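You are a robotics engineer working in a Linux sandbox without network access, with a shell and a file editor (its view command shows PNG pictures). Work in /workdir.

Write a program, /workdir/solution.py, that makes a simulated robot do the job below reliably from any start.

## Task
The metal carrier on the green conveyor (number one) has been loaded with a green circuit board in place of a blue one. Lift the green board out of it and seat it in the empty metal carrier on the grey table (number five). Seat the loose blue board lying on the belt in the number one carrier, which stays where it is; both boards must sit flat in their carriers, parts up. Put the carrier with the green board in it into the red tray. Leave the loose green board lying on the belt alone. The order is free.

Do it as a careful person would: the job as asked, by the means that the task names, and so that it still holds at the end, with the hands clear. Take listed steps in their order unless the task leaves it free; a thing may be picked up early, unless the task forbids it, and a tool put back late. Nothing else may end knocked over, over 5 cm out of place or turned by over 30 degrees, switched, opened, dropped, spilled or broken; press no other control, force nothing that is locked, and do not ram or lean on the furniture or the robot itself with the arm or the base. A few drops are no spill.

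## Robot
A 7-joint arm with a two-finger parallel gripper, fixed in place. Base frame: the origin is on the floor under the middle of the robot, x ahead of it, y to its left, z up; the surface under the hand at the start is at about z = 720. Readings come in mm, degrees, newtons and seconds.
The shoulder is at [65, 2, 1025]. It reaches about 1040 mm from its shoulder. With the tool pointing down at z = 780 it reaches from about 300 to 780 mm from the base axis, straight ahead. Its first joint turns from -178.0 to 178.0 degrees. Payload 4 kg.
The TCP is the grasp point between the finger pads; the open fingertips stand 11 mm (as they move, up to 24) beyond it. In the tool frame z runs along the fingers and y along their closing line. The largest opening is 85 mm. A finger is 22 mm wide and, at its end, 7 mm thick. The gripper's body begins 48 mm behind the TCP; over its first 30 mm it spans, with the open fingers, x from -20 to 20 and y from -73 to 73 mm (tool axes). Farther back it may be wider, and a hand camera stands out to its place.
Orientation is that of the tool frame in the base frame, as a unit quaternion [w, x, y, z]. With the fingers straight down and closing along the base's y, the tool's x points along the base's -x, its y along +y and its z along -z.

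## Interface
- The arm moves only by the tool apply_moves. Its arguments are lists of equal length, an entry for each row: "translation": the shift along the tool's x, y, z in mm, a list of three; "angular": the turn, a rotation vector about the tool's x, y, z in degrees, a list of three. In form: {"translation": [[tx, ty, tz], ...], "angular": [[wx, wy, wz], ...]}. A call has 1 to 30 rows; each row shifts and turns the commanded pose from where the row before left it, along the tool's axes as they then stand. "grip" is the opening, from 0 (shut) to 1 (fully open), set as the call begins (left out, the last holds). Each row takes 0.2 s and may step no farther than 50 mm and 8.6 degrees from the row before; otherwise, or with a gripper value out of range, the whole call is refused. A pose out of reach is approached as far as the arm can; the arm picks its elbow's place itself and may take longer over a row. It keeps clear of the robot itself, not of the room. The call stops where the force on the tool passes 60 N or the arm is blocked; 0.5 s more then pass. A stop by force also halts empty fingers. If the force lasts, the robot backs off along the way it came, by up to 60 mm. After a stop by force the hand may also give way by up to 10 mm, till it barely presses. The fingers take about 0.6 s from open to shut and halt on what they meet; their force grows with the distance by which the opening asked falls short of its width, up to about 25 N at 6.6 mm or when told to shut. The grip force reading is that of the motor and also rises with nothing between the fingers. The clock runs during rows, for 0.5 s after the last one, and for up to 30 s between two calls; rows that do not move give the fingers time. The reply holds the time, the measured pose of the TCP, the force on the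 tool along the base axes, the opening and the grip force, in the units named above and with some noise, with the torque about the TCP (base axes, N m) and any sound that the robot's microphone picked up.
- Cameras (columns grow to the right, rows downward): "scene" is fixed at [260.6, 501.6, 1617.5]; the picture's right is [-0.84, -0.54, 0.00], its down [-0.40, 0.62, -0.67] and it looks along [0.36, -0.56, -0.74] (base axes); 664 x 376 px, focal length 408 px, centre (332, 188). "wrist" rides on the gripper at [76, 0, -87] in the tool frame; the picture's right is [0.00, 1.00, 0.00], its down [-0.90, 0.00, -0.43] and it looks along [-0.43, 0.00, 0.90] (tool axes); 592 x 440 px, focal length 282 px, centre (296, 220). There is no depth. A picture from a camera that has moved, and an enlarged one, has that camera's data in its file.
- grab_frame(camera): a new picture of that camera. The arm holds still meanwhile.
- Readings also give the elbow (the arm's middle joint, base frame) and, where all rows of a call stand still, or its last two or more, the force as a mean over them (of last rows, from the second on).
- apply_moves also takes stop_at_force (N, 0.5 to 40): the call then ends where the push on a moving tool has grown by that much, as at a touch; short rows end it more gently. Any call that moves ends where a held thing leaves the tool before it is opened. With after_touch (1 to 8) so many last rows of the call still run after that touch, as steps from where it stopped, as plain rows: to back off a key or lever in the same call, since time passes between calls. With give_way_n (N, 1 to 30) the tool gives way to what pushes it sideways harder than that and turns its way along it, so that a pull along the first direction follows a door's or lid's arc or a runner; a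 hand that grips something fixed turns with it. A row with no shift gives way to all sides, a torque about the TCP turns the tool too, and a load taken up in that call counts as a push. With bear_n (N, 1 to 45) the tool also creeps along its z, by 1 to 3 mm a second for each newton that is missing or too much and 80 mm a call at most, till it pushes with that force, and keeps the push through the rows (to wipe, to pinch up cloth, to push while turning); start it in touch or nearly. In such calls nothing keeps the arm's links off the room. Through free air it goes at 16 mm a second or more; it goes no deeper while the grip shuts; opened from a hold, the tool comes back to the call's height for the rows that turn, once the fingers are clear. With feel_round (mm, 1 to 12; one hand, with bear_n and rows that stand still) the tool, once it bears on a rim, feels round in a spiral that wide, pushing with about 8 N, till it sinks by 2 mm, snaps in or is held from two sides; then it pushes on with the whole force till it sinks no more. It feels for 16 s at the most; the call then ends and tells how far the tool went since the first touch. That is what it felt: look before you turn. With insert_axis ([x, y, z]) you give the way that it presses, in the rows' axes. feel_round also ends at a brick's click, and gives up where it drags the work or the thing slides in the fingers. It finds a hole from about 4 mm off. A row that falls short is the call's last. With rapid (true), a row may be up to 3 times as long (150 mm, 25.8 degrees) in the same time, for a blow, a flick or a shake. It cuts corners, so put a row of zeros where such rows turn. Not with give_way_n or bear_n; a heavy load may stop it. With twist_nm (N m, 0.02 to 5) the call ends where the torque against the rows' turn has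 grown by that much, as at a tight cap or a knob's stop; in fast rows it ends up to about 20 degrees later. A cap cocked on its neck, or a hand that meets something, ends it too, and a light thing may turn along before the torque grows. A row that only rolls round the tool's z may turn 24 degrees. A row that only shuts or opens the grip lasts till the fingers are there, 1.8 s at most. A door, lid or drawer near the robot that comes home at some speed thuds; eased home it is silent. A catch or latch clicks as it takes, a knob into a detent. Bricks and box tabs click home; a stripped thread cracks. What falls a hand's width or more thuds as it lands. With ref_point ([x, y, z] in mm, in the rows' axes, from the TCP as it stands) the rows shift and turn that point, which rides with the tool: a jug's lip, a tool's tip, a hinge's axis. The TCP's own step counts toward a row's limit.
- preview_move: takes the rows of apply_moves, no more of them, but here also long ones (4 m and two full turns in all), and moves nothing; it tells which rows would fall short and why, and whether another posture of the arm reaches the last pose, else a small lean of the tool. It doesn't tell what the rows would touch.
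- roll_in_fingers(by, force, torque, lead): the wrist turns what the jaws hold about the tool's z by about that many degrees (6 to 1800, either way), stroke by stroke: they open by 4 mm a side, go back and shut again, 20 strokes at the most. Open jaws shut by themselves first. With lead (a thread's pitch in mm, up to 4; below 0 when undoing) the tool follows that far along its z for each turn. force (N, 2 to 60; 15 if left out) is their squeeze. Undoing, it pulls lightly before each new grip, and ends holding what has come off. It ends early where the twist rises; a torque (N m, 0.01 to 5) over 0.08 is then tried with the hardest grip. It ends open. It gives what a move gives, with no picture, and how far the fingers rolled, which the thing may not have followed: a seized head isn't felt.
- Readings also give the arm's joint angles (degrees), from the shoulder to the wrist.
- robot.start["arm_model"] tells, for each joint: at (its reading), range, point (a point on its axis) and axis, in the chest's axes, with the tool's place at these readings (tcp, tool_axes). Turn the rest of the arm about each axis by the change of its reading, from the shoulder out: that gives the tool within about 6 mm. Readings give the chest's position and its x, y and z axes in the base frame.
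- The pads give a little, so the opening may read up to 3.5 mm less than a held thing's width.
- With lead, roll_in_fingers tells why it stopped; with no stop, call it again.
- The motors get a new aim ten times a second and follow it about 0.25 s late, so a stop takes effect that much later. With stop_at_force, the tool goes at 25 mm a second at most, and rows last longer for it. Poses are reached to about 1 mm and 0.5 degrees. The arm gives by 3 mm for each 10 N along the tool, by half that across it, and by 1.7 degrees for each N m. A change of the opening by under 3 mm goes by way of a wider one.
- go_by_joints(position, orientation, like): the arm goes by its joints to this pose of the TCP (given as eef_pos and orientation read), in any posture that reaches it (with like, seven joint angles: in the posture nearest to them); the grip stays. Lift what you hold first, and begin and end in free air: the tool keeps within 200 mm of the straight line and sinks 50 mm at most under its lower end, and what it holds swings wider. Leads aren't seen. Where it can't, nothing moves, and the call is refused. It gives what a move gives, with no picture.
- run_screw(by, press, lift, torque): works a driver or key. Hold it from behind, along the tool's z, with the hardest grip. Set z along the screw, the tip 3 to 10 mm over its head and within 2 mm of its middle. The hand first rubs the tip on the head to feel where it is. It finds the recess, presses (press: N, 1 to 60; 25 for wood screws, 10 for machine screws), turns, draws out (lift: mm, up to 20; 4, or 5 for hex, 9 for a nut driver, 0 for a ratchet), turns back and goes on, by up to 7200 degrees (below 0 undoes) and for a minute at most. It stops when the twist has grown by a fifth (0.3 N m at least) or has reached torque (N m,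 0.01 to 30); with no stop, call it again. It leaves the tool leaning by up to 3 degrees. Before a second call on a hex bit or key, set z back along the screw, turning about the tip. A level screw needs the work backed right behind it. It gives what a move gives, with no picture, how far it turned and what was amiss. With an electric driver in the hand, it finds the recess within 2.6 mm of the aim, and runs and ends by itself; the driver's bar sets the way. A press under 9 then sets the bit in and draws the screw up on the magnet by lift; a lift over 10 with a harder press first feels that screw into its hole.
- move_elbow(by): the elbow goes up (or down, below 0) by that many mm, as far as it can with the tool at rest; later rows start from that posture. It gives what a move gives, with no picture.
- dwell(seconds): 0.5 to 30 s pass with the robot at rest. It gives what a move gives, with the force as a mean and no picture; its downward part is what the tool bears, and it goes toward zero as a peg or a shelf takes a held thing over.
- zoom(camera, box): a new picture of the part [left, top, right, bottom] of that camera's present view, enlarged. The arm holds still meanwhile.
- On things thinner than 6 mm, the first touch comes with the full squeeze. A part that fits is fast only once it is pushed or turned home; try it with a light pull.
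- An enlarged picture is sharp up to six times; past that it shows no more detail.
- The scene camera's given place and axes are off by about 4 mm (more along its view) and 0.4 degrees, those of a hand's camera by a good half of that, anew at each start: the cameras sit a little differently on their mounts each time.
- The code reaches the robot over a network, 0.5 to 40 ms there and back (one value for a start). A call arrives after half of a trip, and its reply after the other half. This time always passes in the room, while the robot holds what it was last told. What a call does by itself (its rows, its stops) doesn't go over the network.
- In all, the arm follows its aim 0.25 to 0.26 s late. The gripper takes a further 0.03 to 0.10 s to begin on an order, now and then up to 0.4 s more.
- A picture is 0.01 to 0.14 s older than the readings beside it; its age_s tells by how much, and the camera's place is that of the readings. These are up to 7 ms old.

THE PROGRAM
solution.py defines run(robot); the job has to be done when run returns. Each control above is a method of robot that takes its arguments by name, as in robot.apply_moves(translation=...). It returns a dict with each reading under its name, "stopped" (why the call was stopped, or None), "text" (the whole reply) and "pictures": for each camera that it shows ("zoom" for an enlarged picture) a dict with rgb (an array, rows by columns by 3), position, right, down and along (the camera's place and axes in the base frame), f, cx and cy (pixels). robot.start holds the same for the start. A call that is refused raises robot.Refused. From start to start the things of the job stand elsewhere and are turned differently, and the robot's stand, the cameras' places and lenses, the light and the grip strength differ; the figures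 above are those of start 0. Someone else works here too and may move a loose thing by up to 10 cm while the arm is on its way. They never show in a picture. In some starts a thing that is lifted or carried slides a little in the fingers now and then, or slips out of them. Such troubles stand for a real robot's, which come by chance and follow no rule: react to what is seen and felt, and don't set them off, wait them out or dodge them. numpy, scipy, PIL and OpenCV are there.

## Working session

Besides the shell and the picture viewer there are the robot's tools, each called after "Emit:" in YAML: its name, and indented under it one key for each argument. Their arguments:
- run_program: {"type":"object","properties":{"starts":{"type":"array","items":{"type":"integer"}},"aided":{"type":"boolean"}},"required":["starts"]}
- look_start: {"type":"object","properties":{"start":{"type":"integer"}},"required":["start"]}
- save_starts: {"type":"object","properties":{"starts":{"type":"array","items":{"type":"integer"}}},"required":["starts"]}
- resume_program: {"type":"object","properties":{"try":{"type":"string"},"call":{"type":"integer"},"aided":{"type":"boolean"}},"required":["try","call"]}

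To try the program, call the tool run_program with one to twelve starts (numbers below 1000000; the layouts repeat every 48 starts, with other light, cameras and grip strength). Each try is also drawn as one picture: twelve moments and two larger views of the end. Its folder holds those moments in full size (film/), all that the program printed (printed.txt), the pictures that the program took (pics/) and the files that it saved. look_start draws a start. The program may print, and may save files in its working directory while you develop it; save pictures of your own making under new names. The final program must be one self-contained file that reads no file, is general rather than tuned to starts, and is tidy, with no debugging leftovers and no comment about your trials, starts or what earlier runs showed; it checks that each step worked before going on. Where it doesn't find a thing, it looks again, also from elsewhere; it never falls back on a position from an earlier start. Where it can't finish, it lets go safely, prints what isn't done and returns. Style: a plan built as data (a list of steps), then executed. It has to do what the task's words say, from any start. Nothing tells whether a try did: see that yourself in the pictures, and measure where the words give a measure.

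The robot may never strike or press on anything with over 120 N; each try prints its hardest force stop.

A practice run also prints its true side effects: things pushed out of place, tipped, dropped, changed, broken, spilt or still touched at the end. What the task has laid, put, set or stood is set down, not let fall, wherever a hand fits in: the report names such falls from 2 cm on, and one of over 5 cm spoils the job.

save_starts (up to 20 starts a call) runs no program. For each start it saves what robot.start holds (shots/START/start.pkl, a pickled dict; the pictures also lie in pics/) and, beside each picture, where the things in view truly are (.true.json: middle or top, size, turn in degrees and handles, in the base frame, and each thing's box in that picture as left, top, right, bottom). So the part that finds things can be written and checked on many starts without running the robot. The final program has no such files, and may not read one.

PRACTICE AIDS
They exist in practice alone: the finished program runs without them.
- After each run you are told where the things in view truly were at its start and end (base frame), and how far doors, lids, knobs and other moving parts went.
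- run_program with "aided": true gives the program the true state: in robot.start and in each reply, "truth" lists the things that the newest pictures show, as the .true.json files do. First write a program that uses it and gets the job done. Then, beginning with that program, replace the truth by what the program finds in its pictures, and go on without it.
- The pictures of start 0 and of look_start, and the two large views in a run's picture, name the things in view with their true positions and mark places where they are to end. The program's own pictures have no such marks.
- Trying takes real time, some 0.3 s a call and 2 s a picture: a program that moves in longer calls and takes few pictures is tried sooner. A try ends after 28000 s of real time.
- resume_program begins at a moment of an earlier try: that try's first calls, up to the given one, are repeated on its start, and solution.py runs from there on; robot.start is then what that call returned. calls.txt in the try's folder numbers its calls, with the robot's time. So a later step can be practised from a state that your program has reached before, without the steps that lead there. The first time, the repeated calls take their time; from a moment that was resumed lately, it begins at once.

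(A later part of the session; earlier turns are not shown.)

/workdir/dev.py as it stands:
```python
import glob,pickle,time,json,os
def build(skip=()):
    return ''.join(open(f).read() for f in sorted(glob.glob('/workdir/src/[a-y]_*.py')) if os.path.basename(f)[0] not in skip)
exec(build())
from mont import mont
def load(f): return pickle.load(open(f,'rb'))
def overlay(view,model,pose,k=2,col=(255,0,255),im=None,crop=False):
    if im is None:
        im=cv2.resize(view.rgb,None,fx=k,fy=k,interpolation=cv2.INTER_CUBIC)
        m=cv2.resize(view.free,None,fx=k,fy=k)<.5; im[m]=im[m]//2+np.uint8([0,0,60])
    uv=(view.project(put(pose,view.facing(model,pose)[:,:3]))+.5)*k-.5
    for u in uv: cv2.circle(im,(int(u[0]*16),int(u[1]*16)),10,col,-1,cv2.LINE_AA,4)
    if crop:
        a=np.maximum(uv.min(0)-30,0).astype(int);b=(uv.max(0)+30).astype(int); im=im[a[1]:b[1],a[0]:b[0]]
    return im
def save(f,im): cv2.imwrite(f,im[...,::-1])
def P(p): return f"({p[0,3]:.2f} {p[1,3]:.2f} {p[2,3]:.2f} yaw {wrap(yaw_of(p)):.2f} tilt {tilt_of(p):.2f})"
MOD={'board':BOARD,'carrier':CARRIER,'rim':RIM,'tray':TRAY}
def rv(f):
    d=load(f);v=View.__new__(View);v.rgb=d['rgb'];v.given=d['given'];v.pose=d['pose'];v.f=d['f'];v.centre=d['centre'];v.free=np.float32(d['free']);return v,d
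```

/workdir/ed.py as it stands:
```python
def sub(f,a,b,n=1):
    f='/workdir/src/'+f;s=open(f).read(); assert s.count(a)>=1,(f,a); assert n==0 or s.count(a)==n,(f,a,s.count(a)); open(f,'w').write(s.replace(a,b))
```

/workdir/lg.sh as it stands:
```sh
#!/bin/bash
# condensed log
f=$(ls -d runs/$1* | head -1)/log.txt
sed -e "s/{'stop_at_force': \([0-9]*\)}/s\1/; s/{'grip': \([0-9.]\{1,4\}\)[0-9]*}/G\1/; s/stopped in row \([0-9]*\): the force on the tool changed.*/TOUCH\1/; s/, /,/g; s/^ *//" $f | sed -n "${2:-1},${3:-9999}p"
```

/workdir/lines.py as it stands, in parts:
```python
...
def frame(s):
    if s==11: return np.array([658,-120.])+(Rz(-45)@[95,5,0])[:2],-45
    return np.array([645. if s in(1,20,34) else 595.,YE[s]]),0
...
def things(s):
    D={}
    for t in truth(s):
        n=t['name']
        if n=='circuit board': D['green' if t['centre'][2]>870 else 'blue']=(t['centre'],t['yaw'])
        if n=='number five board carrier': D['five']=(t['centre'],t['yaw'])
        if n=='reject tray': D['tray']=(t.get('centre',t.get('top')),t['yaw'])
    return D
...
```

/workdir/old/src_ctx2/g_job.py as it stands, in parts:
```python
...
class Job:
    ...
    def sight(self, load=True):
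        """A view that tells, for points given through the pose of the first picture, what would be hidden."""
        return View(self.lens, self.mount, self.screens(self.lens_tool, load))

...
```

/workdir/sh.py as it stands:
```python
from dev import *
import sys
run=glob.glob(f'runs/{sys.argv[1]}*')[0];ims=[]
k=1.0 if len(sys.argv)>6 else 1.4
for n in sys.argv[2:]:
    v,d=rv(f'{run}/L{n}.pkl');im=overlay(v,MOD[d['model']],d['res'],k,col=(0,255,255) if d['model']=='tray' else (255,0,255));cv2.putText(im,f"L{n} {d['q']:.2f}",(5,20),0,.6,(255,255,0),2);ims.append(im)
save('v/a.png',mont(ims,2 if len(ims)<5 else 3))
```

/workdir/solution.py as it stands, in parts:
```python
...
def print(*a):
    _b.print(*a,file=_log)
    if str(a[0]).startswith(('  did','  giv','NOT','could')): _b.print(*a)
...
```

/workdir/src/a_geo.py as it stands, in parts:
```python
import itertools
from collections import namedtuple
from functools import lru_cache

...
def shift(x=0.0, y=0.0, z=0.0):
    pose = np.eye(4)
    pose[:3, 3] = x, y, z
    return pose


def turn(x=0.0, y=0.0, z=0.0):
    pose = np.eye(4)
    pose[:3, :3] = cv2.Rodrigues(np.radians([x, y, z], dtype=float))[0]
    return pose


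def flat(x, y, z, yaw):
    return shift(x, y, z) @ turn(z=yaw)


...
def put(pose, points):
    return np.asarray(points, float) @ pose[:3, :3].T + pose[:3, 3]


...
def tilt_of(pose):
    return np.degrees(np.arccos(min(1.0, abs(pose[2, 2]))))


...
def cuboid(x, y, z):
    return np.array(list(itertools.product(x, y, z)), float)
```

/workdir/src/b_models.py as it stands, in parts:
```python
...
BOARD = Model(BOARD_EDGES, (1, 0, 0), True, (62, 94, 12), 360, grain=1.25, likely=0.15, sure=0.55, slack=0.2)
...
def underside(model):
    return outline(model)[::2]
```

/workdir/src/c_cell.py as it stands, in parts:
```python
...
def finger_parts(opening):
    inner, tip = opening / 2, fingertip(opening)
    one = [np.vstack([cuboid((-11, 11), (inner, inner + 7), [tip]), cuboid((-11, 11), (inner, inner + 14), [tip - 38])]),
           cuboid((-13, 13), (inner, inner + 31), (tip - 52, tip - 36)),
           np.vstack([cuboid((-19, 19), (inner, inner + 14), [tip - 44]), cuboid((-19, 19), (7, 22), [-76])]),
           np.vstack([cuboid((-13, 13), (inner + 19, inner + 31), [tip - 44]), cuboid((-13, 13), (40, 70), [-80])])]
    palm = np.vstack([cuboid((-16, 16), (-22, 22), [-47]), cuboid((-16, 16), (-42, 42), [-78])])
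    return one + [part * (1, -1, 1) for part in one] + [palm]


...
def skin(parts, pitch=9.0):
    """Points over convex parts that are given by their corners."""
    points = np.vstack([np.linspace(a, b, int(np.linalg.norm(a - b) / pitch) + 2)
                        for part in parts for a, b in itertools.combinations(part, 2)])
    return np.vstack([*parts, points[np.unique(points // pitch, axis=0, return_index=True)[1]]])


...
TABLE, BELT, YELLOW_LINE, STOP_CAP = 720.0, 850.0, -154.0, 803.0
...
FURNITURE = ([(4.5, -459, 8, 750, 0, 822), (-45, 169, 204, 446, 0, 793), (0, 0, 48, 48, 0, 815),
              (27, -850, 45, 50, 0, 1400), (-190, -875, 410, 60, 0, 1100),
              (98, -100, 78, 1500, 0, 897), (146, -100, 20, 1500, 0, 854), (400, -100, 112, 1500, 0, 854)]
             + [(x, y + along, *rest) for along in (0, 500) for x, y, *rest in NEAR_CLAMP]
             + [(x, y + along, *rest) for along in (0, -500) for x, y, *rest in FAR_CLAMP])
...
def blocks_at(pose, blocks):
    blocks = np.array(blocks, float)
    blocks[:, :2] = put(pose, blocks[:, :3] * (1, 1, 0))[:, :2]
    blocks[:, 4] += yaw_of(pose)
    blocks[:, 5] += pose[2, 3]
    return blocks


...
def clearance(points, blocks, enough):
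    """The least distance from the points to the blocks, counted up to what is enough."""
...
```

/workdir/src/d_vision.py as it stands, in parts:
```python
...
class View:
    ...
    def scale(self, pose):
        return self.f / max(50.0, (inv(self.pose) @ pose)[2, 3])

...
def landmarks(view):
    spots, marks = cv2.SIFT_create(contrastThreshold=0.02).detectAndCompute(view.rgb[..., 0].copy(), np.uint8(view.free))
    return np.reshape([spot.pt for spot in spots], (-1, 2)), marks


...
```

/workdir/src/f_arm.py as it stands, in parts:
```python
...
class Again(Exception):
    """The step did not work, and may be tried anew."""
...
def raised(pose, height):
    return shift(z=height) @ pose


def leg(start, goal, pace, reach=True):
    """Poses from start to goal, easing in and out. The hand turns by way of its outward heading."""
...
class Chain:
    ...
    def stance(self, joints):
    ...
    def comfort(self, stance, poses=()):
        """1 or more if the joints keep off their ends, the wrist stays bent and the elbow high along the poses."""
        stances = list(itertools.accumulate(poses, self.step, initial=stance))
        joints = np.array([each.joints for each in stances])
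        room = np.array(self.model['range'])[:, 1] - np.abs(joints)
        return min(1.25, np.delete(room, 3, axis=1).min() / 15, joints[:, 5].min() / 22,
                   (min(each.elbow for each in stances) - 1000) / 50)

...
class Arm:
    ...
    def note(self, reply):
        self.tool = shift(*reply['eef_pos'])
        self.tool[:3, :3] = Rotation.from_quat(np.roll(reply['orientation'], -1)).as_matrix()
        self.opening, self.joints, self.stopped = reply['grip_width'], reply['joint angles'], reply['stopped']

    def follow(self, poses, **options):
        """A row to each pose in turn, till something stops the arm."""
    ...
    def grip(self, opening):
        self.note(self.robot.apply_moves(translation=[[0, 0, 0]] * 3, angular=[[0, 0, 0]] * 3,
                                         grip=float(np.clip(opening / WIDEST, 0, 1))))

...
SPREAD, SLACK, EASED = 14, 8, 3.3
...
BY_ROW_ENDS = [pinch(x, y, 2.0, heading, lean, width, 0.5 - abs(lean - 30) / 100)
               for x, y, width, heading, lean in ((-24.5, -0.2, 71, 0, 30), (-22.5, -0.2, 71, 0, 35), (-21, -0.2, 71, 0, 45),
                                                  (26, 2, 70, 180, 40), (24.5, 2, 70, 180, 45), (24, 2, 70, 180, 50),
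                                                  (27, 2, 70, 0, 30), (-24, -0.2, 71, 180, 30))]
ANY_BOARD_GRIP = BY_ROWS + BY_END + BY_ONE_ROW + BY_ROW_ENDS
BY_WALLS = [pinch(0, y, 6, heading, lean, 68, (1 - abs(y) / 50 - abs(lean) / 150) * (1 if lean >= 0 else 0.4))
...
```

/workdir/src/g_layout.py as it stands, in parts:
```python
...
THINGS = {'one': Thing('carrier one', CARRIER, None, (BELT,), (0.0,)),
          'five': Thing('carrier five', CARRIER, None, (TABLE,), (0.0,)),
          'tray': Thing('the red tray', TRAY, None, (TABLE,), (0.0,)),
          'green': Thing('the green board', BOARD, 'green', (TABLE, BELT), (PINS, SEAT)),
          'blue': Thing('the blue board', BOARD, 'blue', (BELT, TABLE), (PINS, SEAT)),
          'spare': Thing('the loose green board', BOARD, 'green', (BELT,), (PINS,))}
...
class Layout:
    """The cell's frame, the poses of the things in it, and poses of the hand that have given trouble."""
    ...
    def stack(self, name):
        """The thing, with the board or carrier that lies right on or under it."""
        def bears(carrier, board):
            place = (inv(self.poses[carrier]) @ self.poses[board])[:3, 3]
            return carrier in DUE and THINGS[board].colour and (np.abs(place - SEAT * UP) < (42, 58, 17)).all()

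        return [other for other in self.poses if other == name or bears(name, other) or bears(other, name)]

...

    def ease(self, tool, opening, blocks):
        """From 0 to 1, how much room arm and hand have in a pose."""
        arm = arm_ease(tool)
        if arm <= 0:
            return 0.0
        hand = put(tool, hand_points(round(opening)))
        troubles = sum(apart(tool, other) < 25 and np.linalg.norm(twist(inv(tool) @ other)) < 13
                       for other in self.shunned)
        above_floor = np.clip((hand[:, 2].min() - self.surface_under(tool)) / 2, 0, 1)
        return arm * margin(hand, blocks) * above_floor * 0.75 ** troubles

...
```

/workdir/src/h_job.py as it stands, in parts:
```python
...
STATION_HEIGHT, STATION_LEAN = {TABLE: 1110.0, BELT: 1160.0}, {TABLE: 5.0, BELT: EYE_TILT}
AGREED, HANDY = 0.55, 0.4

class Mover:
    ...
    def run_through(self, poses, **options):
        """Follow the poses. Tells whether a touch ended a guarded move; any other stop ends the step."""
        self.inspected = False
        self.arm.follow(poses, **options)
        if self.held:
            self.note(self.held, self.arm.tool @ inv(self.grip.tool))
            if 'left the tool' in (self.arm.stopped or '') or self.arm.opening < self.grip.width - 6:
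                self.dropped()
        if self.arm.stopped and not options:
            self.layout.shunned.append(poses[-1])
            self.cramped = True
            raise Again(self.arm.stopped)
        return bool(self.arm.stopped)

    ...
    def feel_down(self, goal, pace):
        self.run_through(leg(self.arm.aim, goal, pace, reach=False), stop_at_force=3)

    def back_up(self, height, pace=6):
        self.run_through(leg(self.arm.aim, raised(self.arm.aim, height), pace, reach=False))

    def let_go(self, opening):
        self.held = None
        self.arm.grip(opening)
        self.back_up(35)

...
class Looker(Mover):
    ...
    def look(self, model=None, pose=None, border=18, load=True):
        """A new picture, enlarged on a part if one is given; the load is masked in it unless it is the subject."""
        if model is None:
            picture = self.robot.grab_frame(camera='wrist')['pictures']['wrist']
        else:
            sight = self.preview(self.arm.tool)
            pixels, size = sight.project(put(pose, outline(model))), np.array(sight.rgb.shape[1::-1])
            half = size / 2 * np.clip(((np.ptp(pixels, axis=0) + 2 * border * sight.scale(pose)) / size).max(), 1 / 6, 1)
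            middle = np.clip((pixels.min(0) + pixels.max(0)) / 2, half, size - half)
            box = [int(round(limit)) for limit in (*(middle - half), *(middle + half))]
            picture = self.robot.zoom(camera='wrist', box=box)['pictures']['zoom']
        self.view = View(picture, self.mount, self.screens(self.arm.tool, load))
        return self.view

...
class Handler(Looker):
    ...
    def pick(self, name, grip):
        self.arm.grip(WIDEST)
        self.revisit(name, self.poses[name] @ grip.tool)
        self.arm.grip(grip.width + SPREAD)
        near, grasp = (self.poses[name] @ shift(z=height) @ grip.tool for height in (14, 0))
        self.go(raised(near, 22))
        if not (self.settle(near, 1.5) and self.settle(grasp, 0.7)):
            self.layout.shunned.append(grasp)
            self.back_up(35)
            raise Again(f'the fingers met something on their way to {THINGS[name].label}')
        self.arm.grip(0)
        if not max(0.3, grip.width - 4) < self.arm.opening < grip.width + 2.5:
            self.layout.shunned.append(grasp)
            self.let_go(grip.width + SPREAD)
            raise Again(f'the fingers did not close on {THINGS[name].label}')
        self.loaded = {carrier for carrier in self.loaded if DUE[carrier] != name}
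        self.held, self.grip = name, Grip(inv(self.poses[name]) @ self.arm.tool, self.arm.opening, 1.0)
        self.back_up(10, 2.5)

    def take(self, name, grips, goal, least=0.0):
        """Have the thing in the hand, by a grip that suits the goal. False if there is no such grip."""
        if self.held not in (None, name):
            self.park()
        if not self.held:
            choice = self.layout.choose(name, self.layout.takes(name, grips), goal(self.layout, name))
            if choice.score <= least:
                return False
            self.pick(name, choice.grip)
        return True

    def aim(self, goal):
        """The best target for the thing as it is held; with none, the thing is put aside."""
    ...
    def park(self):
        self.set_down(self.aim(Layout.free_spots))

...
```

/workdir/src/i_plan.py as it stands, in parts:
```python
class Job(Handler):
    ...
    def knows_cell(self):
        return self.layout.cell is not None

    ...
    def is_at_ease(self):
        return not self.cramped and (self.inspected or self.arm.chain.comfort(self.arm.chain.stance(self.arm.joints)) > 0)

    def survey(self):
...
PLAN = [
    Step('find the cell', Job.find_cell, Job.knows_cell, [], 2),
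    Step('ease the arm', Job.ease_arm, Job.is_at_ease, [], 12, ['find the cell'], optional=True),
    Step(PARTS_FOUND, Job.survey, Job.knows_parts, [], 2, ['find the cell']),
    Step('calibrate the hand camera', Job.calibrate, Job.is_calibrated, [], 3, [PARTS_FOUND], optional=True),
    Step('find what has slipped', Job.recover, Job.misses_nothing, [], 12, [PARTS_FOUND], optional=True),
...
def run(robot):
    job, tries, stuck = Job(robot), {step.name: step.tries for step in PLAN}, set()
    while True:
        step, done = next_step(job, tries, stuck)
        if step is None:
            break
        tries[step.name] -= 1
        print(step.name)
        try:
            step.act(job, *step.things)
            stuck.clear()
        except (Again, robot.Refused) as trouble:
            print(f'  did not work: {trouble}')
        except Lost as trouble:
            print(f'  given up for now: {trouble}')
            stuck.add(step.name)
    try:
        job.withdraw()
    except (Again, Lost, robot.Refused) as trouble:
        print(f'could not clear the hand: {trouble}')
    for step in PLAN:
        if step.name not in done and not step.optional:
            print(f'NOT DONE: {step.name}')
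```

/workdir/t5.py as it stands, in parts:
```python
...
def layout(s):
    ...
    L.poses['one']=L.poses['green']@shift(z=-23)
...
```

```bash
cd /workdir && cp -r src src_bak_019 && cat > e1.py <<'E'
from ed import sub
sub('a_geo.py', '''import itertools
from collections import namedtuple
''', '''"""Swap the green board in carrier one for the blue one; put the green one, in carrier five, into the red tray.

The hand camera finds the cell and the parts by their edges. PLAN, at the end, lists the steps, each with a test of
whether it is done; run takes the first open step again and again, so that what has slipped or moved is made good.
"""
import contextlib
import itertools
from collections import namedtuple
''')
sub('b_models.py', '''    one = [np.vstack([cuboid((-11, 11), (inner, inner + 7), [tip]), cuboid((-11, 11), (inner, inner + 14), [tip - 38])]),
''', '''    one = [np.vstack([cuboid((-11, 11), (inner, inner + 7), [tip]),
                      cuboid((-11, 11), (inner, inner + 14), [tip - 38])]),
''') if 'one = [np.vstack' in open('src/b_models.py').read() else sub('c_cell.py', '''    one = [np.vstack([cuboid((-11, 11), (inner, inner + 7), [tip]), cuboid((-11, 11), (inner, inner + 14), [tip - 38])]),
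''', '''    one = [np.vstack([cuboid((-11, 11), (inner, inner + 7), [tip]),
                      cuboid((-11, 11), (inner, inner + 14), [tip - 38])]),
''')
sub('d_vision.py', '''    spots, marks = cv2.SIFT_create(contrastThreshold=0.02).detectAndCompute(view.rgb[..., 0].copy(), np.uint8(view.free))
''', '''    finder = cv2.SIFT_create(contrastThreshold=0.02)
    spots, marks = finder.detectAndCompute(view.rgb[..., 0].copy(), np.uint8(view.free))
''')
sub('f_arm.py', '''        self.opening, self.joints, self.stopped = reply['grip_width'], reply['joint angles'], reply['stopped']
''', '''        self.opening, self.joints, self.stopped = reply['grip_width'], reply['joint angles'], reply['stopped']
        self.burden = -reply['contact_force'][2]
''')
sub('f_arm.py', '''               for x, y, width, heading, lean in ((-24.5, -0.2, 71, 0, 30), (-22.5, -0.2, 71, 0, 35), (-21, -0.2, 71, 0, 45),
                                                  (26, 2, 70, 180, 40), (24.5, 2, 70, 180, 45), (24, 2, 70, 180, 50),
                                                  (27, 2, 70, 0, 30), (-24, -0.2, 71, 180, 30))]
''', '''               for x, y, width, heading, lean in (
                   (-24.5, -0.2, 71, 0, 30), (-22.5, -0.2, 71, 0, 35), (-21, -0.2, 71, 0, 45), (27, 2, 70, 0, 30),
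                   (26, 2, 70, 180, 40), (24.5, 2, 70, 180, 45), (24, 2, 70, 180, 50), (-24, -0.2, 71, 180, 30))]
''')
sub('g_layout.py', '''    def ease(self, tool, opening, blocks):
''', '''    def way_out(self, name, room):
        """The least free shift on the level that gives a thing, lying by itself, this much room from the furniture."""
        points, blocks = put(raised(self.poses[name], 8), skin([underside(THINGS[name].model)], 3)), self.blocks(name)
        if (len(self.stack(name)) > 1 or tilt_of(self.poses[name]) > 5
                or clearance(points, blocks_at(self.cell, FURNITURE), room) >= room):
            return shift()
        ways = (shift(*put(turn(z=angle), (length, 0, 0))) for length in range(5, 60, 5) for angle in range(0, 360, 45))
        return next((way for way in ways if clearance(put(way, points), blocks, room + 2) >= room + 2), shift())

    def ease(self, tool, opening, blocks):
''')
sub('h_job.py', '''self.arm.opening, 1.0)
        self.back_up(10, 2.5)
''', '''self.arm.opening, 1.0)
        self.lift_off(name)

    def lift_off(self, name):
        """Raise the held thing a little. From under an overhang it is first drawn out on the level."""
        for room in 3, 12, 20:
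            low = self.layout.way_out(name, room) @ self.arm.aim
            self.run_through(leg(self.arm.aim, low, 3, reach=False), stop_at_force=5)
            self.back_up(10, 2.5)
            if self.arm.burden < CAUGHT:
                return
            self.run_through(leg(self.arm.aim, low, 2.5, reach=False))
        self.let_go(self.grip.width + SLACK)
        raise Again(f'{THINGS[name].label} is caught')
''')
sub('h_job.py', 'AGREED, HANDY = 0.55, 0.4', 'AGREED, HANDY, CAUGHT = 0.55, 0.4, 5.0')
sub('h_job.py', '''            half = size / 2 * np.clip(((np.ptp(pixels, axis=0) + 2 * border * sight.scale(pose)) / size).max(), 1 / 6, 1)
''', '''            extent = np.ptp(pixels, axis=0) + 2 * border * sight.scale(pose)
            half = size / 2 * np.clip((extent / size).max(), 1 / 6, 1)
''')
sub('i_plan.py', '''        return not self.cramped and (self.inspected or self.arm.chain.comfort(self.arm.chain.stance(self.arm.joints)) > 0)
''', '''        chain = self.arm.chain
        return not self.cramped and (self.inspected or chain.comfort(chain.stance(self.arm.joints)) > 0)
''')
sub('i_plan.py', '''        if self.held:
            self.park()
        if self.knows_cell():
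''', '''        """Set down what is still held, on a free spot or else right below, and raise the hand."""
        if self.held:
            with contextlib.suppress(Again, Lost):
                self.park()
        if self.held:
            self.feel_down(raised(self.arm.aim, TABLE - self.arm.aim[2, 3]), 4)
            self.let_go(self.grip.width + SLACK)
        if self.knows_cell():
''')
sub('i_plan.py', '''        except (Again, robot.Refused) as trouble:
''', '''        except (Again, robot.Refused, ValueError, cv2.error) as trouble:
''')
E
python3 e1.py && cat > build.py <<'E'
import glob,sys
fs=sorted(glob.glob('/workdir/src/*.py'))
if 'final' in sys.argv: fs=[f for f in fs if 'z_dev' not in f]
open('/workdir/solution.py','w').write('\n\n\n'.join(open(f).read().strip('\n') for f in fs)+'\n')
E
python3 build.py final && awk 'length>120{print FILENAME": "FNR": "length}' solution.py; python3 -m pyflakes solution.py 2>&1 | head; python3 -m pycodestyle --max-line-length=120 solution.py 2>&1 | head
python3 - <<'E'
import ast,re,collections
s=open('/workdir/solution.py').read();t=ast.parse(s)
names=set()
for n in ast.walk(t):
    if isinstance(n,(ast.FunctionDef,ast.ClassDef)): names.add(n.name)
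    if isinstance(n,ast.Name) and isinstance(n.ctx,ast.Store): names.add(n.id)
    if isinstance(n,ast.Attribute) and isinstance(n.ctx,ast.Store): names.add(n.attr)
    if isinstance(n,ast.arg): names.add(n.arg)
c=collections.Counter(re.findall(r'\w+',s))
print([n for n in names if c[n]<2], len(s.split('\n')))
E
cat > t8.py <<'E'
from dev import *
import lines
for s in range(40):
    o,a=lines.frame(s);D=lines.things(s);L=Layout(flat(*o,0,a),{})
    for n,z in (('green',873),('blue',851),('five',720),('tray',720)): L.poses[n]=flat(*D[n][0][:2],z,D[n][1])
    L.poses['one']=L.poses['green']@shift(z=-23)
    for n in 'green','blue','five':
        w=[L.way_out(n,r)[:2,3].round().tolist() for r in (3,12,20)]
        if np.any(w[0]): print(s,n,w)
E
python3 t8.py
```

```text
python3.13: No module named pyflakes
python3.13: No module named pycodestyle
[] 1410
0 five [[-7.0, 7.0], [-20.0, 0.0], [-25.0, 0.0]]
1 blue [[5.0, 0.0], [30.0, 0.0], [40.0, 0.0]]
2 blue [[10.0, 0.0], [20.0, 0.0], [30.0, 0.0]]
8 five [[-7.0, 7.0], [-20.0, 0.0], [-25.0, 0.0]]
39 blue [[20.0, 0.0], [30.0, 0.0], [40.0, 0.0]]
```

```bash
cd /workdir && cat > e2.py <<'E'
from ed import sub
sub('g_layout.py', '''        """The least free shift on the level that gives a thing, lying by itself, this much room from the furniture."""
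        points, blocks = put(raised(self.poses[name], 8), skin([underside(THINGS[name].model)], 3)), self.blocks(name)
        if (len(self.stack(name)) > 1 or tilt_of(self.poses[name]) > 5
                or clearance(points, blocks_at(self.cell, FURNITURE), room) >= room):
            return shift()
''', '''        """The least free shift on the level that gives a loose board this much room from the furniture."""
        points, blocks = put(raised(self.poses[name], 8), skin([underside(BOARD)], 3)), self.blocks(name)
        loose = THINGS[name].model is BOARD and len(self.stack(name)) == 1 and tilt_of(self.poses[name]) < 5
        if not loose or clearance(points, blocks_at(self.cell, FURNITURE), room) >= room:
            return shift()
''')
E
python3 e2.py && python3 t8.py && python3 build.py
```

```text
1 blue [[5.0, 0.0], [30.0, 0.0], [40.0, 0.0]]
2 blue [[10.0, 0.0], [20.0, 0.0], [30.0, 0.0]]
39 blue [[20.0, 0.0], [30.0, 0.0], [40.0, 0.0]]
```

Emit:
run_program:
  starts: [39,49,50,48,56,68,86,87]

```text
start 39: the program ran to its end; ended at 211 s after 104 calls; force stops 0; side effects: none; picture: runs/020_start39/film.png
truly, at the start (base frame, mm): circuit board middle [853.0, -46.0, 878.0], turned -90.0 degrees; seat of the number five carrier top [502.0, 40.0, 743.0], turned 151.0 degrees; circuit board middle [806.0, 284.0, 857.0], turned -45.0 degrees; seat of the number one carrier top [853.0, -46.0, 873.0], turned -90.0 degrees; number five board carrier middle [502.0, 40.0, 733.0], turned 151.0 degrees; reject tray top [493.0, -112.0, 723.0], turned 14.0 degrees; black stop button middle [500.0, 230.0, 779.0], slid to -0.0 (shut 0.0, open 5.0)
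truly, at the end (base frame, mm): circuit board middle [494.0, -114.0, 752.0], turned -86.0 degrees; seat of the number five carrier top [494.0, -113.0, 747.0], turned 94.0 degrees; circuit board middle [852.0, -49.0, 878.0], turned -90.0 degrees; seat of the number one carrier top [852.0, -50.0, 873.0], turned -90.0 degrees; number five board carrier middle [494.0, -113.0, 737.0], turned 94.0 degrees; reject tray top [493.0, -112.0, 723.0], turned 14.0 degrees; number one board carrier middle [852.0, -50.0, 863.0], turned -90.0 degrees; left far clamp jaw middle [938.0, 28.0, 870.0], slid to 0.0 (shut 0.0, open 55.0); left second amplifier lead middle [691.0, 33.0, 846.0]; right amplifier lead middle [686.0, -157.0, 814.0]; left near clamp jaw middle [739.0, 185.0, 870.0], slid to 0.3 (shut 0.0, open 60.0); left switch lead middle [674.0, 167.0, 853.0]; right near clamp jaw middle [739.0, -315.0, 870.0], slid to 0.3 (shut 0.0, open 60.0); left cylinder cable middle [682.0, 209.0, 851.0]; circuit board middle [832.0, -373.0, 857.0], turned -82.0 degrees; red emergency stop middle [595.0, 235.0, 799.0], slid to 0.0 (shut 0.0, open 8.0)
truly, parts that move: black stop button slides from 0 (shut) to 5 (open) mm: -0 at the start, -0 to -0 on the way, -0 at the end; red emergency stop slides from 0 (shut) to 8 (open) mm: 0 at the start, 0 to 0 on the way, 0 at the end; left near clamp jaw slides from 0 (shut) to 60 (open) mm: 0.3 at the start, 0.3 to 0.3 on the way, 0.3 at the end; green start button slides from 0 (shut) to 5 (open) mm: -0 at the start, -0 to -0 on the way, -0 at the end; right near clamp jaw slides from 0 (shut) to 60 (open) mm: 0.3 at the start, 0.3 to 0.3 on the way, 0.3 at the end; left far clamp jaw slides from 0 (shut) to 55 (open) mm: 0 at the start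, 0 to 0 on the way, 0 at the end; right far clamp jaw slides from 0 (shut) to 55 (open) mm: 0 at the start, 0 to 0 on the way, 0 at the end; station selector turns from 0 (shut) to 120 (open) degrees: 60 at the start, 60 to 60 on the way, 60 at the end

start 49: the program ran to its end; ended at 249 s after 129 calls; force stops 0; side effects: none; picture: runs/020_start49/film.png
truly, at the start (base frame, mm): circuit board middle [863.0, -36.0, 878.0], turned -91.0 degrees; seat of the number five carrier top [560.0, 144.0, 743.0], turned 111.0 degrees; circuit board middle [840.0, 316.0, 857.0], turned -64.0 degrees; seat of the number one carrier top [863.0, -36.0, 873.0], turned -91.0 degrees; number five board carrier middle [560.0, 144.0, 733.0], turned 111.0 degrees; reject tray top [501.0, -151.0, 723.0], turned 106.0 degrees
truly, at the end (base frame, mm): circuit board middle [501.0, -152.0, 752.0], turned -154.0 degrees; seat of the number five carrier top [502.0, -151.0, 747.0], turned 26.0 degrees; circuit board middle [862.0, -36.0, 878.0], turned -91.0 degrees; seat of the number one carrier top [862.0, -35.0, 873.0], turned -91.0 degrees; number five board carrier middle [502.0, -151.0, 737.0], turned 26.0 degrees; reject tray top [501.0, -151.0, 723.0], turned 106.0 degrees; number one board carrier middle [862.0, -35.0, 863.0], turned -91.0 degrees; right near clamp jaw middle [789.0, -115.0, 870.0], slid to 0.3 (shut 0.0, open 60.0); right cylinder cable middle [732.0, -91.0, 851.0]; right switch lead middle [724.0, -133.0, 853.0]; right amplifier lead middle [736.0, 43.0, 814.0]; right far clamp jaw middle [988.0, -272.0, 870.0], slid to 0.0 (shut 0.0, open 55.0); left second amplifier lead middle [741.0, 233.0, 846.0]; left far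 clamp jaw middle [989.0, 228.0, 870.0], slid to 0.0 (shut 0.0, open 55.0); circuit board middle [840.0, -362.0, 857.0], turned -82.0 degrees; left fibre loop middle [739.0, 311.0, 830.0]
truly, parts that move: left far clamp jaw slides from 0 (shut) to 55 (open) mm: 0 at the start, 0 to 0 on the way, 0 at the end; right far clamp jaw slides from 0 (shut) to 55 (open) mm: 0 at the start, 0 to 0 on the way, 0 at the end; left near clamp jaw slides from 0 (shut) to 60 (open) mm: 0.3 at the start, 0.3 to 0.3 on the way, 0.3 at the end; right near clamp jaw slides from 0 (shut) to 60 (open) mm: 0.3 at the start, 0.3 to 0.3 on the way, 0.3 at the end; red emergency stop slides from 0 (shut) to 8 (open) mm: 0 at the start, 0 to 0 on the way, 0 at the end; black stop button slides from 0 (shut) to 5 (open) mm: -0 at the start, -0 to -0 on the way, -0 at the end

start 50: the program ran to its end; ended at 298 s after 149 calls; force stops 0; side effects: none; picture: runs/020_start50/film.png
truly, at the start (base frame, mm): circuit board middle [853.0, 42.0, 878.0], turned -90.0 degrees; seat of the number five carrier top [457.0, 80.0, 743.0], turned -53.0 degrees; circuit board middle [805.0, 357.0, 857.0], turned -161.0 degrees; seat of the number one carrier top [853.0, 42.0, 873.0], turned -90.0 degrees; number five board carrier middle [457.0, 80.0, 733.0], turned -53.0 degrees; reject tray top [459.0, -132.0, 723.0], turned 111.0 degrees; black stop button middle [500.0, 380.0, 779.0], slid to -0.0 (shut 0.0, open 5.0); left switch lead middle [674.0, 317.0, 853.0]; green start button middle [500.0, 440.0, 779.0], slid to -0.0 (shut 0.0, open 5.0); red emergency stop middle [595.0, 385.0, 799.0], slid to 0.0 (shut 0.0, open 8.0); left cylinder cable middle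 [682.0, 359.0, 851.0]; left second amplifier lead middle [691.0, 183.0, 846.0]; left fibre loop middle [689.0, 261.0, 830.0]; station selector middle [500.0, 505.0, 784.0], turned to 60.0 degrees (shut 0.0, open 120.0); left near clamp jaw middle [739.0, 335.0, 870.0], slid to 0.3 (shut 0.0, open 60.0)
truly, at the end (base frame, mm): circuit board middle [460.0, -133.0, 752.0], turned -169.0 degrees; seat of the number five carrier top [459.0, -132.0, 747.0], turned -169.0 degrees; circuit board middle [853.0, 40.0, 878.0], turned 90.0 degrees; seat of the number one carrier top [852.0, 39.0, 873.0], turned -90.0 degrees; number five board carrier middle [459.0, -132.0, 737.0], turned -169.0 degrees; reject tray top [459.0, -132.0, 723.0], turned 111.0 degrees; number one board carrier middle [852.0, 39.0, 863.0], turned -90.0 degrees; left far clamp jaw middle [939.0, 178.0, 870.0], slid to 0.0 (shut 0.0, open 55.0); right amplifier lead middle [686.0, -7.0, 814.0]; right near clamp jaw middle [739.0, -165.0, 870.0], slid to 0.3 (shut 0.0, open 60.0); right cylinder cable middle [682.0, -141.0, 851.0]; right switch lead middle [674.0, -183.0, 853.0]; left near clamp jaw middle [739.0, 335.0, 870.0], slid to 0.3 (shut 0.0, open 60.0); circuit board middle [832.0, -285.0, 857.0], turned -82.0 degrees
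truly, parts that move: black stop button slides from 0 (shut) to 5 (open) mm: -0 at the start, -0 to -0 on the way, -0 at the end; green start button slides from 0 (shut) to 5 (open) mm: -0 at the start, -0 to -0 on the way, -0 at the end; red emergency stop slides from 0 (shut) to 8 (open) mm: 0 at the start, 0 to 0 on the way, 0 at the end; station selector turns from 0 (shut) to 120 (open) degrees: 60 at the start, 60 to 60 on the way, 60 at the end; left near clamp jaw slides from 0 (shut) to 60 (open) mm: 0.3 at the start, 0.3 to 0.3 on the way, 0.3 at the end; right near clamp jaw slides from 0 (shut) to 60 (open) mm: 0.3 at the start, 0.3 to 0.3 on the way, 0.3 at the end; left far clamp jaw slides from 0 (shut) to 55 (open) mm: 0 at the start, 0 to 0 on the way, 0 at the end; right far clamp jaw slides from 0 (shut) to 55 (open) mm: 0 at the start, 0 to 0 on the way, 0 at the end

start 48: the program ran to its end; ended at 246 s after 137 calls; force stops 0; side effects: none; picture: runs/020_start48/film.png
truly, at the start (base frame, mm): circuit board middle [853.0, -48.0, 878.0], turned -90.0 degrees; seat of the number five carrier top [541.0, 173.0, 743.0], turned -34.0 degrees; circuit board middle [805.0, 259.0, 857.0], turned 140.0 degrees; seat of the number one carrier top [853.0, -48.0, 873.0], turned -90.0 degrees; number five board carrier middle [541.0, 173.0, 733.0], turned -34.0 degrees; reject tray top [470.0, -133.0, 723.0], turned -85.0 degrees; right cylinder cable middle [682.0, -41.0, 851.0]; right switch lead middle [674.0, -83.0, 853.0]; reject tray middle [470.0, -133.0, 737.0], turned -85.0 degrees
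truly, at the end (base frame, mm): circuit board middle [471.0, -133.0, 752.0], turned 175.0 degrees; seat of the number five carrier top [471.0, -133.0, 747.0], turned 175.0 degrees; circuit board middle [853.0, -48.0, 878.0], turned 90.0 degrees; seat of the number one carrier top [853.0, -48.0, 873.0], turned -90.0 degrees; number five board carrier middle [471.0, -133.0, 737.0], turned 175.0 degrees; number one board carrier middle [853.0, -48.0, 863.0], turned -90.0 degrees; right near clamp jaw middle [739.0, -65.0, 870.0], slid to 0.3 (shut 0.0, open 60.0); right cylinder cable middle [682.0, -41.0, 851.0]; right switch lead middle [674.0, -83.0, 853.0]; right far clamp jaw middle [938.0, -222.0, 870.0], slid to 0.0 (shut 0.0, open 55.0); right amplifier lead middle [686.0, 93.0, 814.0]; circuit board middle [832.0, -375.0, 857.0], turned -82.0 degrees; left far clamp jaw middle [939.0, 278.0, 870.0], slid to 0.0 (shut 0.0, open 55.0)
truly, parts that move: right near clamp jaw slides from 0 (shut) to 60 (open) mm: 0.3 at the start, 0.3 to 0.3 on the way, 0.3 at the end; left far clamp jaw slides from 0 (shut) to 55 (open) mm: 0 at the start, 0 to 0 on the way, 0 at the end; right far clamp jaw slides from 0 (shut) to 55 (open) mm: 0 at the start, 0 to 0 on the way, 0 at the end; left near clamp jaw slides from 0 (shut) to 60 (open) mm: 0.3 at the start, 0.3 to 0.3 on the way, 0.3 at the end; red emergency stop slides from 0 (shut) to 8 (open) mm: 0 at the start, 0 to 0 on the way, 0 at the end
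  did not work: carrier five slipped out of the fingers
  did not work: the blue board has moved

start 56: the program ran to its end; ended at 335 s after 167 calls; force stops 0; side effects: none; picture: runs/020_start56/film.png
truly, at the start (base frame, mm): circuit board middle [853.0, -231.0, 878.0], turned -90.0 degrees; seat of the number five carrier top [537.0, -13.0, 743.0], turned -126.0 degrees; circuit board middle [831.0, 90.0, 857.0], turned 154.0 degrees; seat of the number one carrier top [853.0, -231.0, 873.0], turned -90.0 degrees; number five board carrier middle [537.0, -13.0, 733.0], turned -126.0 degrees; reject tray top [506.0, -453.0, 723.0], turned 89.0 degrees; green start button middle [500.0, 190.0, 779.0], slid to -0.0 (shut 0.0, open 5.0); station selector middle [500.0, 255.0, 784.0], turned to 60.0 degrees (shut 0.0, open 120.0)
truly, at the end (base frame, mm): circuit board middle [507.0, -452.0, 752.0], turned 169.0 degrees; seat of the number five carrier top [506.0, -452.0, 747.0], turned 169.0 degrees; circuit board middle [853.0, -230.0, 878.0], turned 90.0 degrees; seat of the number one carrier top [853.0, -231.0, 873.0], turned -90.0 degrees; number five board carrier middle [506.0, -452.0, 737.0], turned 169.0 degrees; reject tray top [506.0, -453.0, 723.0], turned 89.0 degrees; number one board carrier middle [853.0, -231.0, 863.0], turned -90.0 degrees; left far clamp jaw middle [938.0, -72.0, 870.0], slid to 0.0 (shut 0.0, open 55.0); right amplifier lead middle [686.0, -257.0, 814.0]; right near clamp jaw middle [739.0, -415.0, 870.0], slid to 0.3 (shut 0.0, open 60.0); left second amplifier lead middle [691.0, -67.0, 846.0]; right cylinder cable middle [682.0, -391.0, 851.0]; right switch lead middle [674.0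, -433.0, 853.0]; left near clamp jaw middle [739.0, 85.0, 870.0], slid to 0.3 (shut 0.0, open 60.0); right fibre loop middle [690.0, -490.0, 829.0]; circuit board middle [832.0, -558.0, 857.0], turned -82.0 degrees
truly, parts that move: green start button slides from 0 (shut) to 5 (open) mm: -0 at the start, -0 to -0 on the way, -0 at the end; station selector turns from 0 (shut) to 120 (open) degrees: 60 at the start, 60 to 60 on the way, 60 at the end; black stop button slides from 0 (shut) to 5 (open) mm: -0 at the start, -0 to -0 on the way, -0 at the end; red emergency stop slides from 0 (shut) to 8 (open) mm: 0 at the start, 0 to 0 on the way, 0 at the end; left near clamp jaw slides from 0 (shut) to 60 (open) mm: 0.3 at the start, 0.3 to 0.3 on the way, 0.3 at the end; right near clamp jaw slides from 0 (shut) to 60 (open) mm: 0.3 at the start, 0.3 to 0.3 on the way, 0.3 at the end; left far clamp jaw slides from 0 (shut) to 55 (open) mm: 0 at the start, 0 to 0 on the way, 0 at the end; right far clamp jaw slides from 0 (shut) to 55 (open) mm: 0 at the start, 0 to 0 on the way, 0 at the end
  did not work: carrier five has moved
  did not work: the blue board slipped out of the fingers

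start 68: the program ran to its end; ended at 334 s after 173 calls; force stops 0; side effects: none; picture: runs/020_start68/film.png
truly, at the start (base frame, mm): circuit board middle [903.0, -23.0, 878.0], turned -90.0 degrees; seat of the number five carrier top [508.0, 135.0, 743.0], turned 114.0 degrees; circuit board middle [869.0, 176.0, 857.0], turned 5.0 degrees; seat of the number one carrier top [903.0, -23.0, 873.0], turned -90.0 degrees; number five board carrier middle [508.0, 135.0, 733.0], turned 114.0 degrees; reject tray top [529.0, -36.0, 723.0], turned 67.0 degrees; right switch lead middle [724.0, -183.0, 853.0]; right second amplifier lead middle [742.0, -334.0, 822.0]; right fibre loop middle [740.0, -240.0, 829.0]; right cylinder cable middle [732.0, -141.0, 851.0]; right near clamp jaw middle [789.0, -165.0, 870.0], slid to 0.3 (shut 0.0, open 60.0)
truly, at the end (base frame, mm): circuit board middle [531.0, -38.0, 752.0], turned -33.0 degrees; seat of the number five carrier top [531.0, -39.0, 747.0], turned 147.0 degrees; circuit board middle [903.0, -23.0, 878.0], turned 90.0 degrees; seat of the number one carrier top [903.0, -23.0, 873.0], turned -90.0 degrees; number five board carrier middle [531.0, -39.0, 737.0], turned 147.0 degrees; number one board carrier middle [903.0, -23.0, 863.0], turned -90.0 degrees; right near clamp jaw middle [789.0, -165.0, 870.0], slid to 0.3 (shut 0.0, open 60.0); right amplifier lead middle [736.0, -7.0, 814.0]; right cylinder cable middle [732.0, -141.0, 851.0]; right switch lead middle [724.0, -183.0, 853.0]; left far clamp jaw middle [988.0, 178.0, 870.0], slid to 0.0 (shut 0.0, open 55.0); right far clamp jaw middle [988.0, -322.0, 870.0], slid to 0.0 (shut 0.0, open 55.0); left fibre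 loop middle [739.0, 261.0, 830.0]; circuit board middle [882.0, -350.0, 857.0], turned -82.0 degrees; left near clamp jaw middle [789.0, 335.0, 870.0], slid to 0.3 (shut 0.0, open 60.0); left switch lead middle [724.0, 317.0, 853.0]
truly, parts that move: right near clamp jaw slides from 0 (shut) to 60 (open) mm: 0.3 at the start, 0.3 to 0.3 on the way, 0.3 at the end; left far clamp jaw slides from 0 (shut) to 55 (open) mm: 0 at the start, 0 to 0 on the way, 0 at the end; right far clamp jaw slides from 0 (shut) to 55 (open) mm: 0 at the start, 0 to 0 on the way, 0 at the end; left near clamp jaw slides from 0 (shut) to 60 (open) mm: 0.3 at the start, 0.3 to 0.3 on the way, 0.3 at the end
  did not work: the green board does not lie flat in carrier five

start 86: the program ran to its end; ended at 885 s after 304 calls; force stops 0; side effects: none; picture: runs/020_start86/film.png
truly, at the start (base frame, mm): circuit board middle [853.0, -84.0, 878.0], turned -90.0 degrees; seat of the number five carrier top [456.0, 42.0, 743.0], turned 73.0 degrees; circuit board middle [860.0, 109.0, 857.0], turned -143.0 degrees; seat of the number one carrier top [853.0, -84.0, 873.0], turned -90.0 degrees; number five board carrier middle [456.0, 42.0, 733.0], turned 73.0 degrees; reject tray top [445.0, -150.0, 723.0], turned -88.0 degrees; right cylinder cable middle [682.0, -291.0, 851.0]; right switch lead middle [674.0, -333.0, 853.0]; reject tray middle [445.0, -150.0, 737.0], turned -88.0 degrees; right amplifier lead middle [686.0, -157.0, 814.0]; right near clamp jaw middle [739.0, -315.0, 870.0], slid to 0.3 (shut 0.0, open 60.0)
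truly, at the end (base frame, mm): circuit board middle [477.0, -49.0, 754.0], turned -172.0 degrees; seat of the number five carrier top [444.0, 42.0, 743.0], turned 30.0 degrees; circuit board middle [853.0, -83.0, 878.0], turned -90.0 degrees; seat of the number one carrier top [852.0, -82.0, 873.0], turned -90.0 degrees; number five board carrier middle [444.0, 42.0, 733.0], turned 30.0 degrees; reject tray top [444.0, -151.0, 723.0], turned -88.0 degrees; right near clamp jaw middle [739.0, -315.0, 870.0], slid to 0.3 (shut 0.0, open 60.0); right switch lead middle [674.0, -333.0, 853.0]; right cylinder cable middle [682.0, -291.0, 851.0]; circuit board middle [832.0, -411.0, 857.0], turned -82.0 degrees; right far clamp jaw middle [938.0, -472.0, 870.0], slid to 0.0 (shut 0.0, open 55.0); right amplifier lead middle [686.0, -157.0, 814.0]; number one board carrier middle [852.0, -82.0, 863.0], turned -90.0 degrees
truly, parts that move: right near clamp jaw slides from 0 (shut) to 60 (open) mm: 0.3 at the start, 0.3 to 0.3 on the way, 0.3 at the end; black stop button slides from 0 (shut) to 5 (open) mm: -0 at the start, -0 to -0 on the way, -0 at the end; red emergency stop slides from 0 (shut) to 8 (open) mm: 0 at the start, 0 to 0 on the way, 0 at the end; left near clamp jaw slides from 0 (shut) to 60 (open) mm: 0.3 at the start, 0.3 to 0.3 on the way, 0.3 at the end; green start button slides from 0 (shut) to 5 (open) mm: -0 at the start, -0 to -0 on the way, -0 at the end; left far clamp jaw slides from 0 (shut) to 55 (open) mm: 0 at the start, 0 to 0 on the way, 0 at the end; right far clamp jaw slides from 0 (shut) to 55 (open) mm: 0 at the start, 0 to 0 on the way, 0 at the end; station selector turns from 0 (shut) to 120 (open) degrees: 60 at the start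, 60 to 60 on the way, 60 at the end
  did not work: the green board slipped out of the fingers
solution.py:445: RuntimeWarning: invalid value encountered in matmul
  poses = [view.pose @ shift(*place.ravel()) @ turn(*np.degrees(spin.ravel())) @ shift(z=-PRINT)
  given up for now: the green board is nowhere to be seen
  given up for now: the green board is nowhere to be seen
  did not work: the blue board slipped out of the fingers
  did not work: the blue board has moved
  given up for now: the green board is nowhere to be seen
  given up for now: the green board is nowhere to be seen
NOT DONE: seat the green board in carrier five
NOT DONE: put carrier five into the red tray
NOT DONE: inspect the work

start 87: the program ran to its end; ended at 201 s after 100 calls; force stops 0; side effects: none; picture: runs/020_start87/film.png
truly, at the start (base frame, mm): circuit board middle [853.0, -46.0, 878.0], turned -90.0 degrees; seat of the number five carrier top [502.0, 40.0, 743.0], turned 151.0 degrees; circuit board middle [806.0, 284.0, 857.0], turned -45.0 degrees; seat of the number one carrier top [853.0, -46.0, 873.0], turned -90.0 degrees; number five board carrier middle [502.0, 40.0, 733.0], turned 151.0 degrees; reject tray top [493.0, -112.0, 723.0], turned 14.0 degrees; black stop button middle [500.0, 230.0, 779.0], slid to -0.0 (shut 0.0, open 5.0); left switch lead middle [674.0, 167.0, 853.0]; green start button middle [500.0, 290.0, 779.0], slid to -0.0 (shut 0.0, open 5.0)
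truly, at the end (base frame, mm): circuit board middle [494.0, -112.0, 752.0], turned -86.0 degrees; seat of the number five carrier top [493.0, -113.0, 747.0], turned 94.0 degrees; circuit board middle [853.0, -45.0, 878.0], turned -90.0 degrees; seat of the number one carrier top [852.0, -44.0, 873.0], turned -90.0 degrees; number five board carrier middle [493.0, -113.0, 737.0], turned 94.0 degrees; reject tray top [493.0, -112.0, 723.0], turned 14.0 degrees; number one board carrier middle [852.0, -44.0, 863.0], turned -90.0 degrees; left far clamp jaw middle [938.0, 28.0, 870.0], slid to 0.0 (shut 0.0, open 55.0); left second amplifier lead middle [691.0, 33.0, 846.0]; right amplifier lead middle [686.0, -157.0, 814.0]; left near clamp jaw middle [739.0, 185.0, 870.0], slid to 0.3 (shut 0.0, open 60.0); left switch lead middle [674.0, 167.0, 853.0]; right near clamp jaw middle [739.0, -315.0, 870.0], slid to 0.3 (shut 0.0, open 60.0); left cylinder cable middle [682.0, 209.0, 851.0]; circuit board middle [832.0, -373.0, 857.0], turned -82.0 degrees; red emergency stop middle [595.0, 235.0, 799.0], slid to 0.0 (shut 0.0, open 8.0)
truly, parts that move: black stop button slides from 0 (shut) to 5 (open) mm: -0 at the start, -0 to -0 on the way, -0 at the end; green start button slides from 0 (shut) to 5 (open) mm: -0 at the start, -0 to -0 on the way, -0 at the end; red emergency stop slides from 0 (shut) to 8 (open) mm: 0 at the start, 0 to 0 on the way, 0 at the end; left near clamp jaw slides from 0 (shut) to 60 (open) mm: 0.3 at the start, 0.3 to 0.3 on the way, 0.3 at the end; right near clamp jaw slides from 0 (shut) to 60 (open) mm: 0.3 at the start, 0.3 to 0.3 on the way, 0.3 at the end; left far clamp jaw slides from 0 (shut) to 55 (open) mm: 0 at the start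, 0 to 0 on the way, 0 at the end; right far clamp jaw slides from 0 (shut) to 55 (open) mm: 0 at the start, 0 to 0 on the way, 0 at the end; station selector turns from 0 (shut) to 120 (open) degrees: 60 at the start, 60 to 60 on the way, 60 at the end
```

```bash
cd /workdir && ./lg.sh 020_start86 | sed 's/F\[[^]]*\]//; s/q\[[^]]*\]//' | awk '/slipped out/{c++} {if(c>=1 && n++<42) print; else if(c==0) a[i++%6]=$0} END{for(k in a) print "PRE",a[k]}' | cut -c1-190; python3 sh.py 020_start86 13 14 15 16
```

```text
did not work: the green board slipped out of the fingers
find what has slipped
#53 t140 n11  [517.9,-86.7,808.3]  g84.7   
L14 board q0.03 (537.8 -76.9 719.9 y-83.2 t1.0) from (546.6 -83.6 721.0 y-90.0 t0.0) s3.2
PRINT q0.00 
#55 t142 n0 {'by': -17.8731962519189} [518.0,-86.7,808.4]  g84.7   
#56 t144 n7  [517.7,-87.1,888.6]  g84.7   
sweep 62 721.0 ['0.12(524.9 -135.8 721.0 y-177.3 t0.0)','0.12(458.7 -47.1 721.0 y174.5 t0.0)','0.12(452.4 -99.6 721.0 y90.0 t0.0)']
sweep 62 743.0 ['0.14(528.5 -115.8 743.0 y-180.0 t0.0)','0.13(472.2 -48.3 743.0 y-180.0 t0.0)','0.13(474.7 -117.1 743.0 y0.0 t0.0)']
L15 board q0.03 (539.0 -85.1 716.6 y-87.6 t5.6) from (546.6 -83.6 721.0 y-90.0 t0.0) s3.2
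PRINT q0.00 
L16 board q0.03 (541.4 -151.4 719.0 y-87.5 t1.6) from (546.6 -158.6 721.0 y-90.0 t0.0) s3.2
PRINT q0.00 
L17 board q0.03 (538.6 -1.1 723.2 y-97.8 t1.6) from (546.6 -8.6 721.0 y-90.0 t0.0) s3.3
PRINT q0.00 
L18 board q0.11 (475.0 -70.2 717.3 y-82.6 t5.4) from (471.6 -83.6 721.0 y-90.0 t0.0) s3.2
PRINT q0.00 
L19 board q0.01 (469.7 -153.7 721.8 y-92.1 t3.1) from (471.6 -158.6 721.0 y-90.0 t0.0) s3.2
PRINT q0.00 
L20 board q0.12 (468.3 -14.2 717.8 y-81.6 t1.2) from (471.6 -8.6 721.0 y-90.0 t0.0) s3.2
PRINT q0.00 
L21 board q0.02 (635.1 -71.2 721.1 y-97.2 t3.1) from (621.6 -83.6 721.0 y-90.0 t0.0) s3.2
PRINT q0.00 
L22 board q0.02 (632.7 -153.6 716.3 y-90.8 t4.6) from (621.6 -158.6 721.0 y-90.0 t0.0) s3.2
PRINT q0.00 
L23 board q0.02 (631.7 -20.3 719.5 y-90.7 t5.2) from (621.6 -8.6 721.0 y-90.0 t0.0) s3.2
PRINT q0.00 
#67 t160 n10  [484.6,-160.6,1016.0]  g84.7   
sweep 62 721.0 ['0.18(466.0 147.1 721.0 y-180.0 t0.0)','0.17(471.0 -277.9 721.0 y-180.0 t0.0)','0.16(581.0 74.6 721.0 y0.0 t0.0)']
sweep 62 743.0 ['0.17(472.6 -274.1 743.0 y-180.0 t0.0)','0.15(577.6 55.9 743.0 y0.0 t0.0)','0.14(477.6 -412.9 743.0 y-180.0 t0.0)']
L24 board q0.12 (473.0 127.0 736.4 y-179.4 t2.6) from (466.0 147.1 721.0 y-180.0 t0.0) s3.9
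PRINT q0.00 
L25 board q0.07 (471.9 -270.5 753.1 y179.4 t9.7) from (472.6 -274.1 743.0 y-180.0 t0.0) s4.3
PRINT q0.00 
L26 board q0.14 (470.5 -277.0 727.1 y-179.8 t3.6) from (471.0 -277.9 721.0 y-180.0 t0.0) s4.2
PRINT q0.00 
#72 t173 n12  [484.3,39.7,1015.6]  g84.7   
sweep 62 721.0 ['0.16(469.7 150.3 721.0 y0.0 t0.0)','0.16(398.5 -210.9 721.0 y-180.0 t0.0)','0.15(389.7 16.6 721.0 y30.0 t0.0)']
sweep 62 743.0 ['0.16(477.5 -274.7 743.0 y-180.0 t0.0)','0.16(408.8 -194.7 743.0 y-180.0 t0.0)','0.16(472.5 135.3 743.0 y-180.0 t0.0)']
L27 board q0.13 (475.0 -277.0 742.2 y-179.4 t4.0) from (477.5 -274.7 743.0 y-180.0 t0.0) s3.6
PRINT q0.00 
L28 board q0.06 (410.3 -191.6 746.3 y-177.6 t2.0) from (408.8 -194.7 743.0 y-180.0 t0.0) s3.9
PRE #48 t127 n7  [851.3,-84.3,909.9]  g53.6   
PRE #49 t129 n0 {'by': -17.972478792062702} [851.0,-84.3,909.1]  g53.6   
PRE #50 t133 n30  [544.8,-83.8,948.4]  g0.0  stopped in row 17: the held thing left the tool; the command 
PRE #51 t135 n8  [544.5,-83.9,979.0]  g0.0   
PRE #52 t137 n3 G1.0 [544.6,-83.8,979.1]  g84.7   
PRE #47 t125 n1 s5 [851.4,-84.4,899.6]  g53.6   
```

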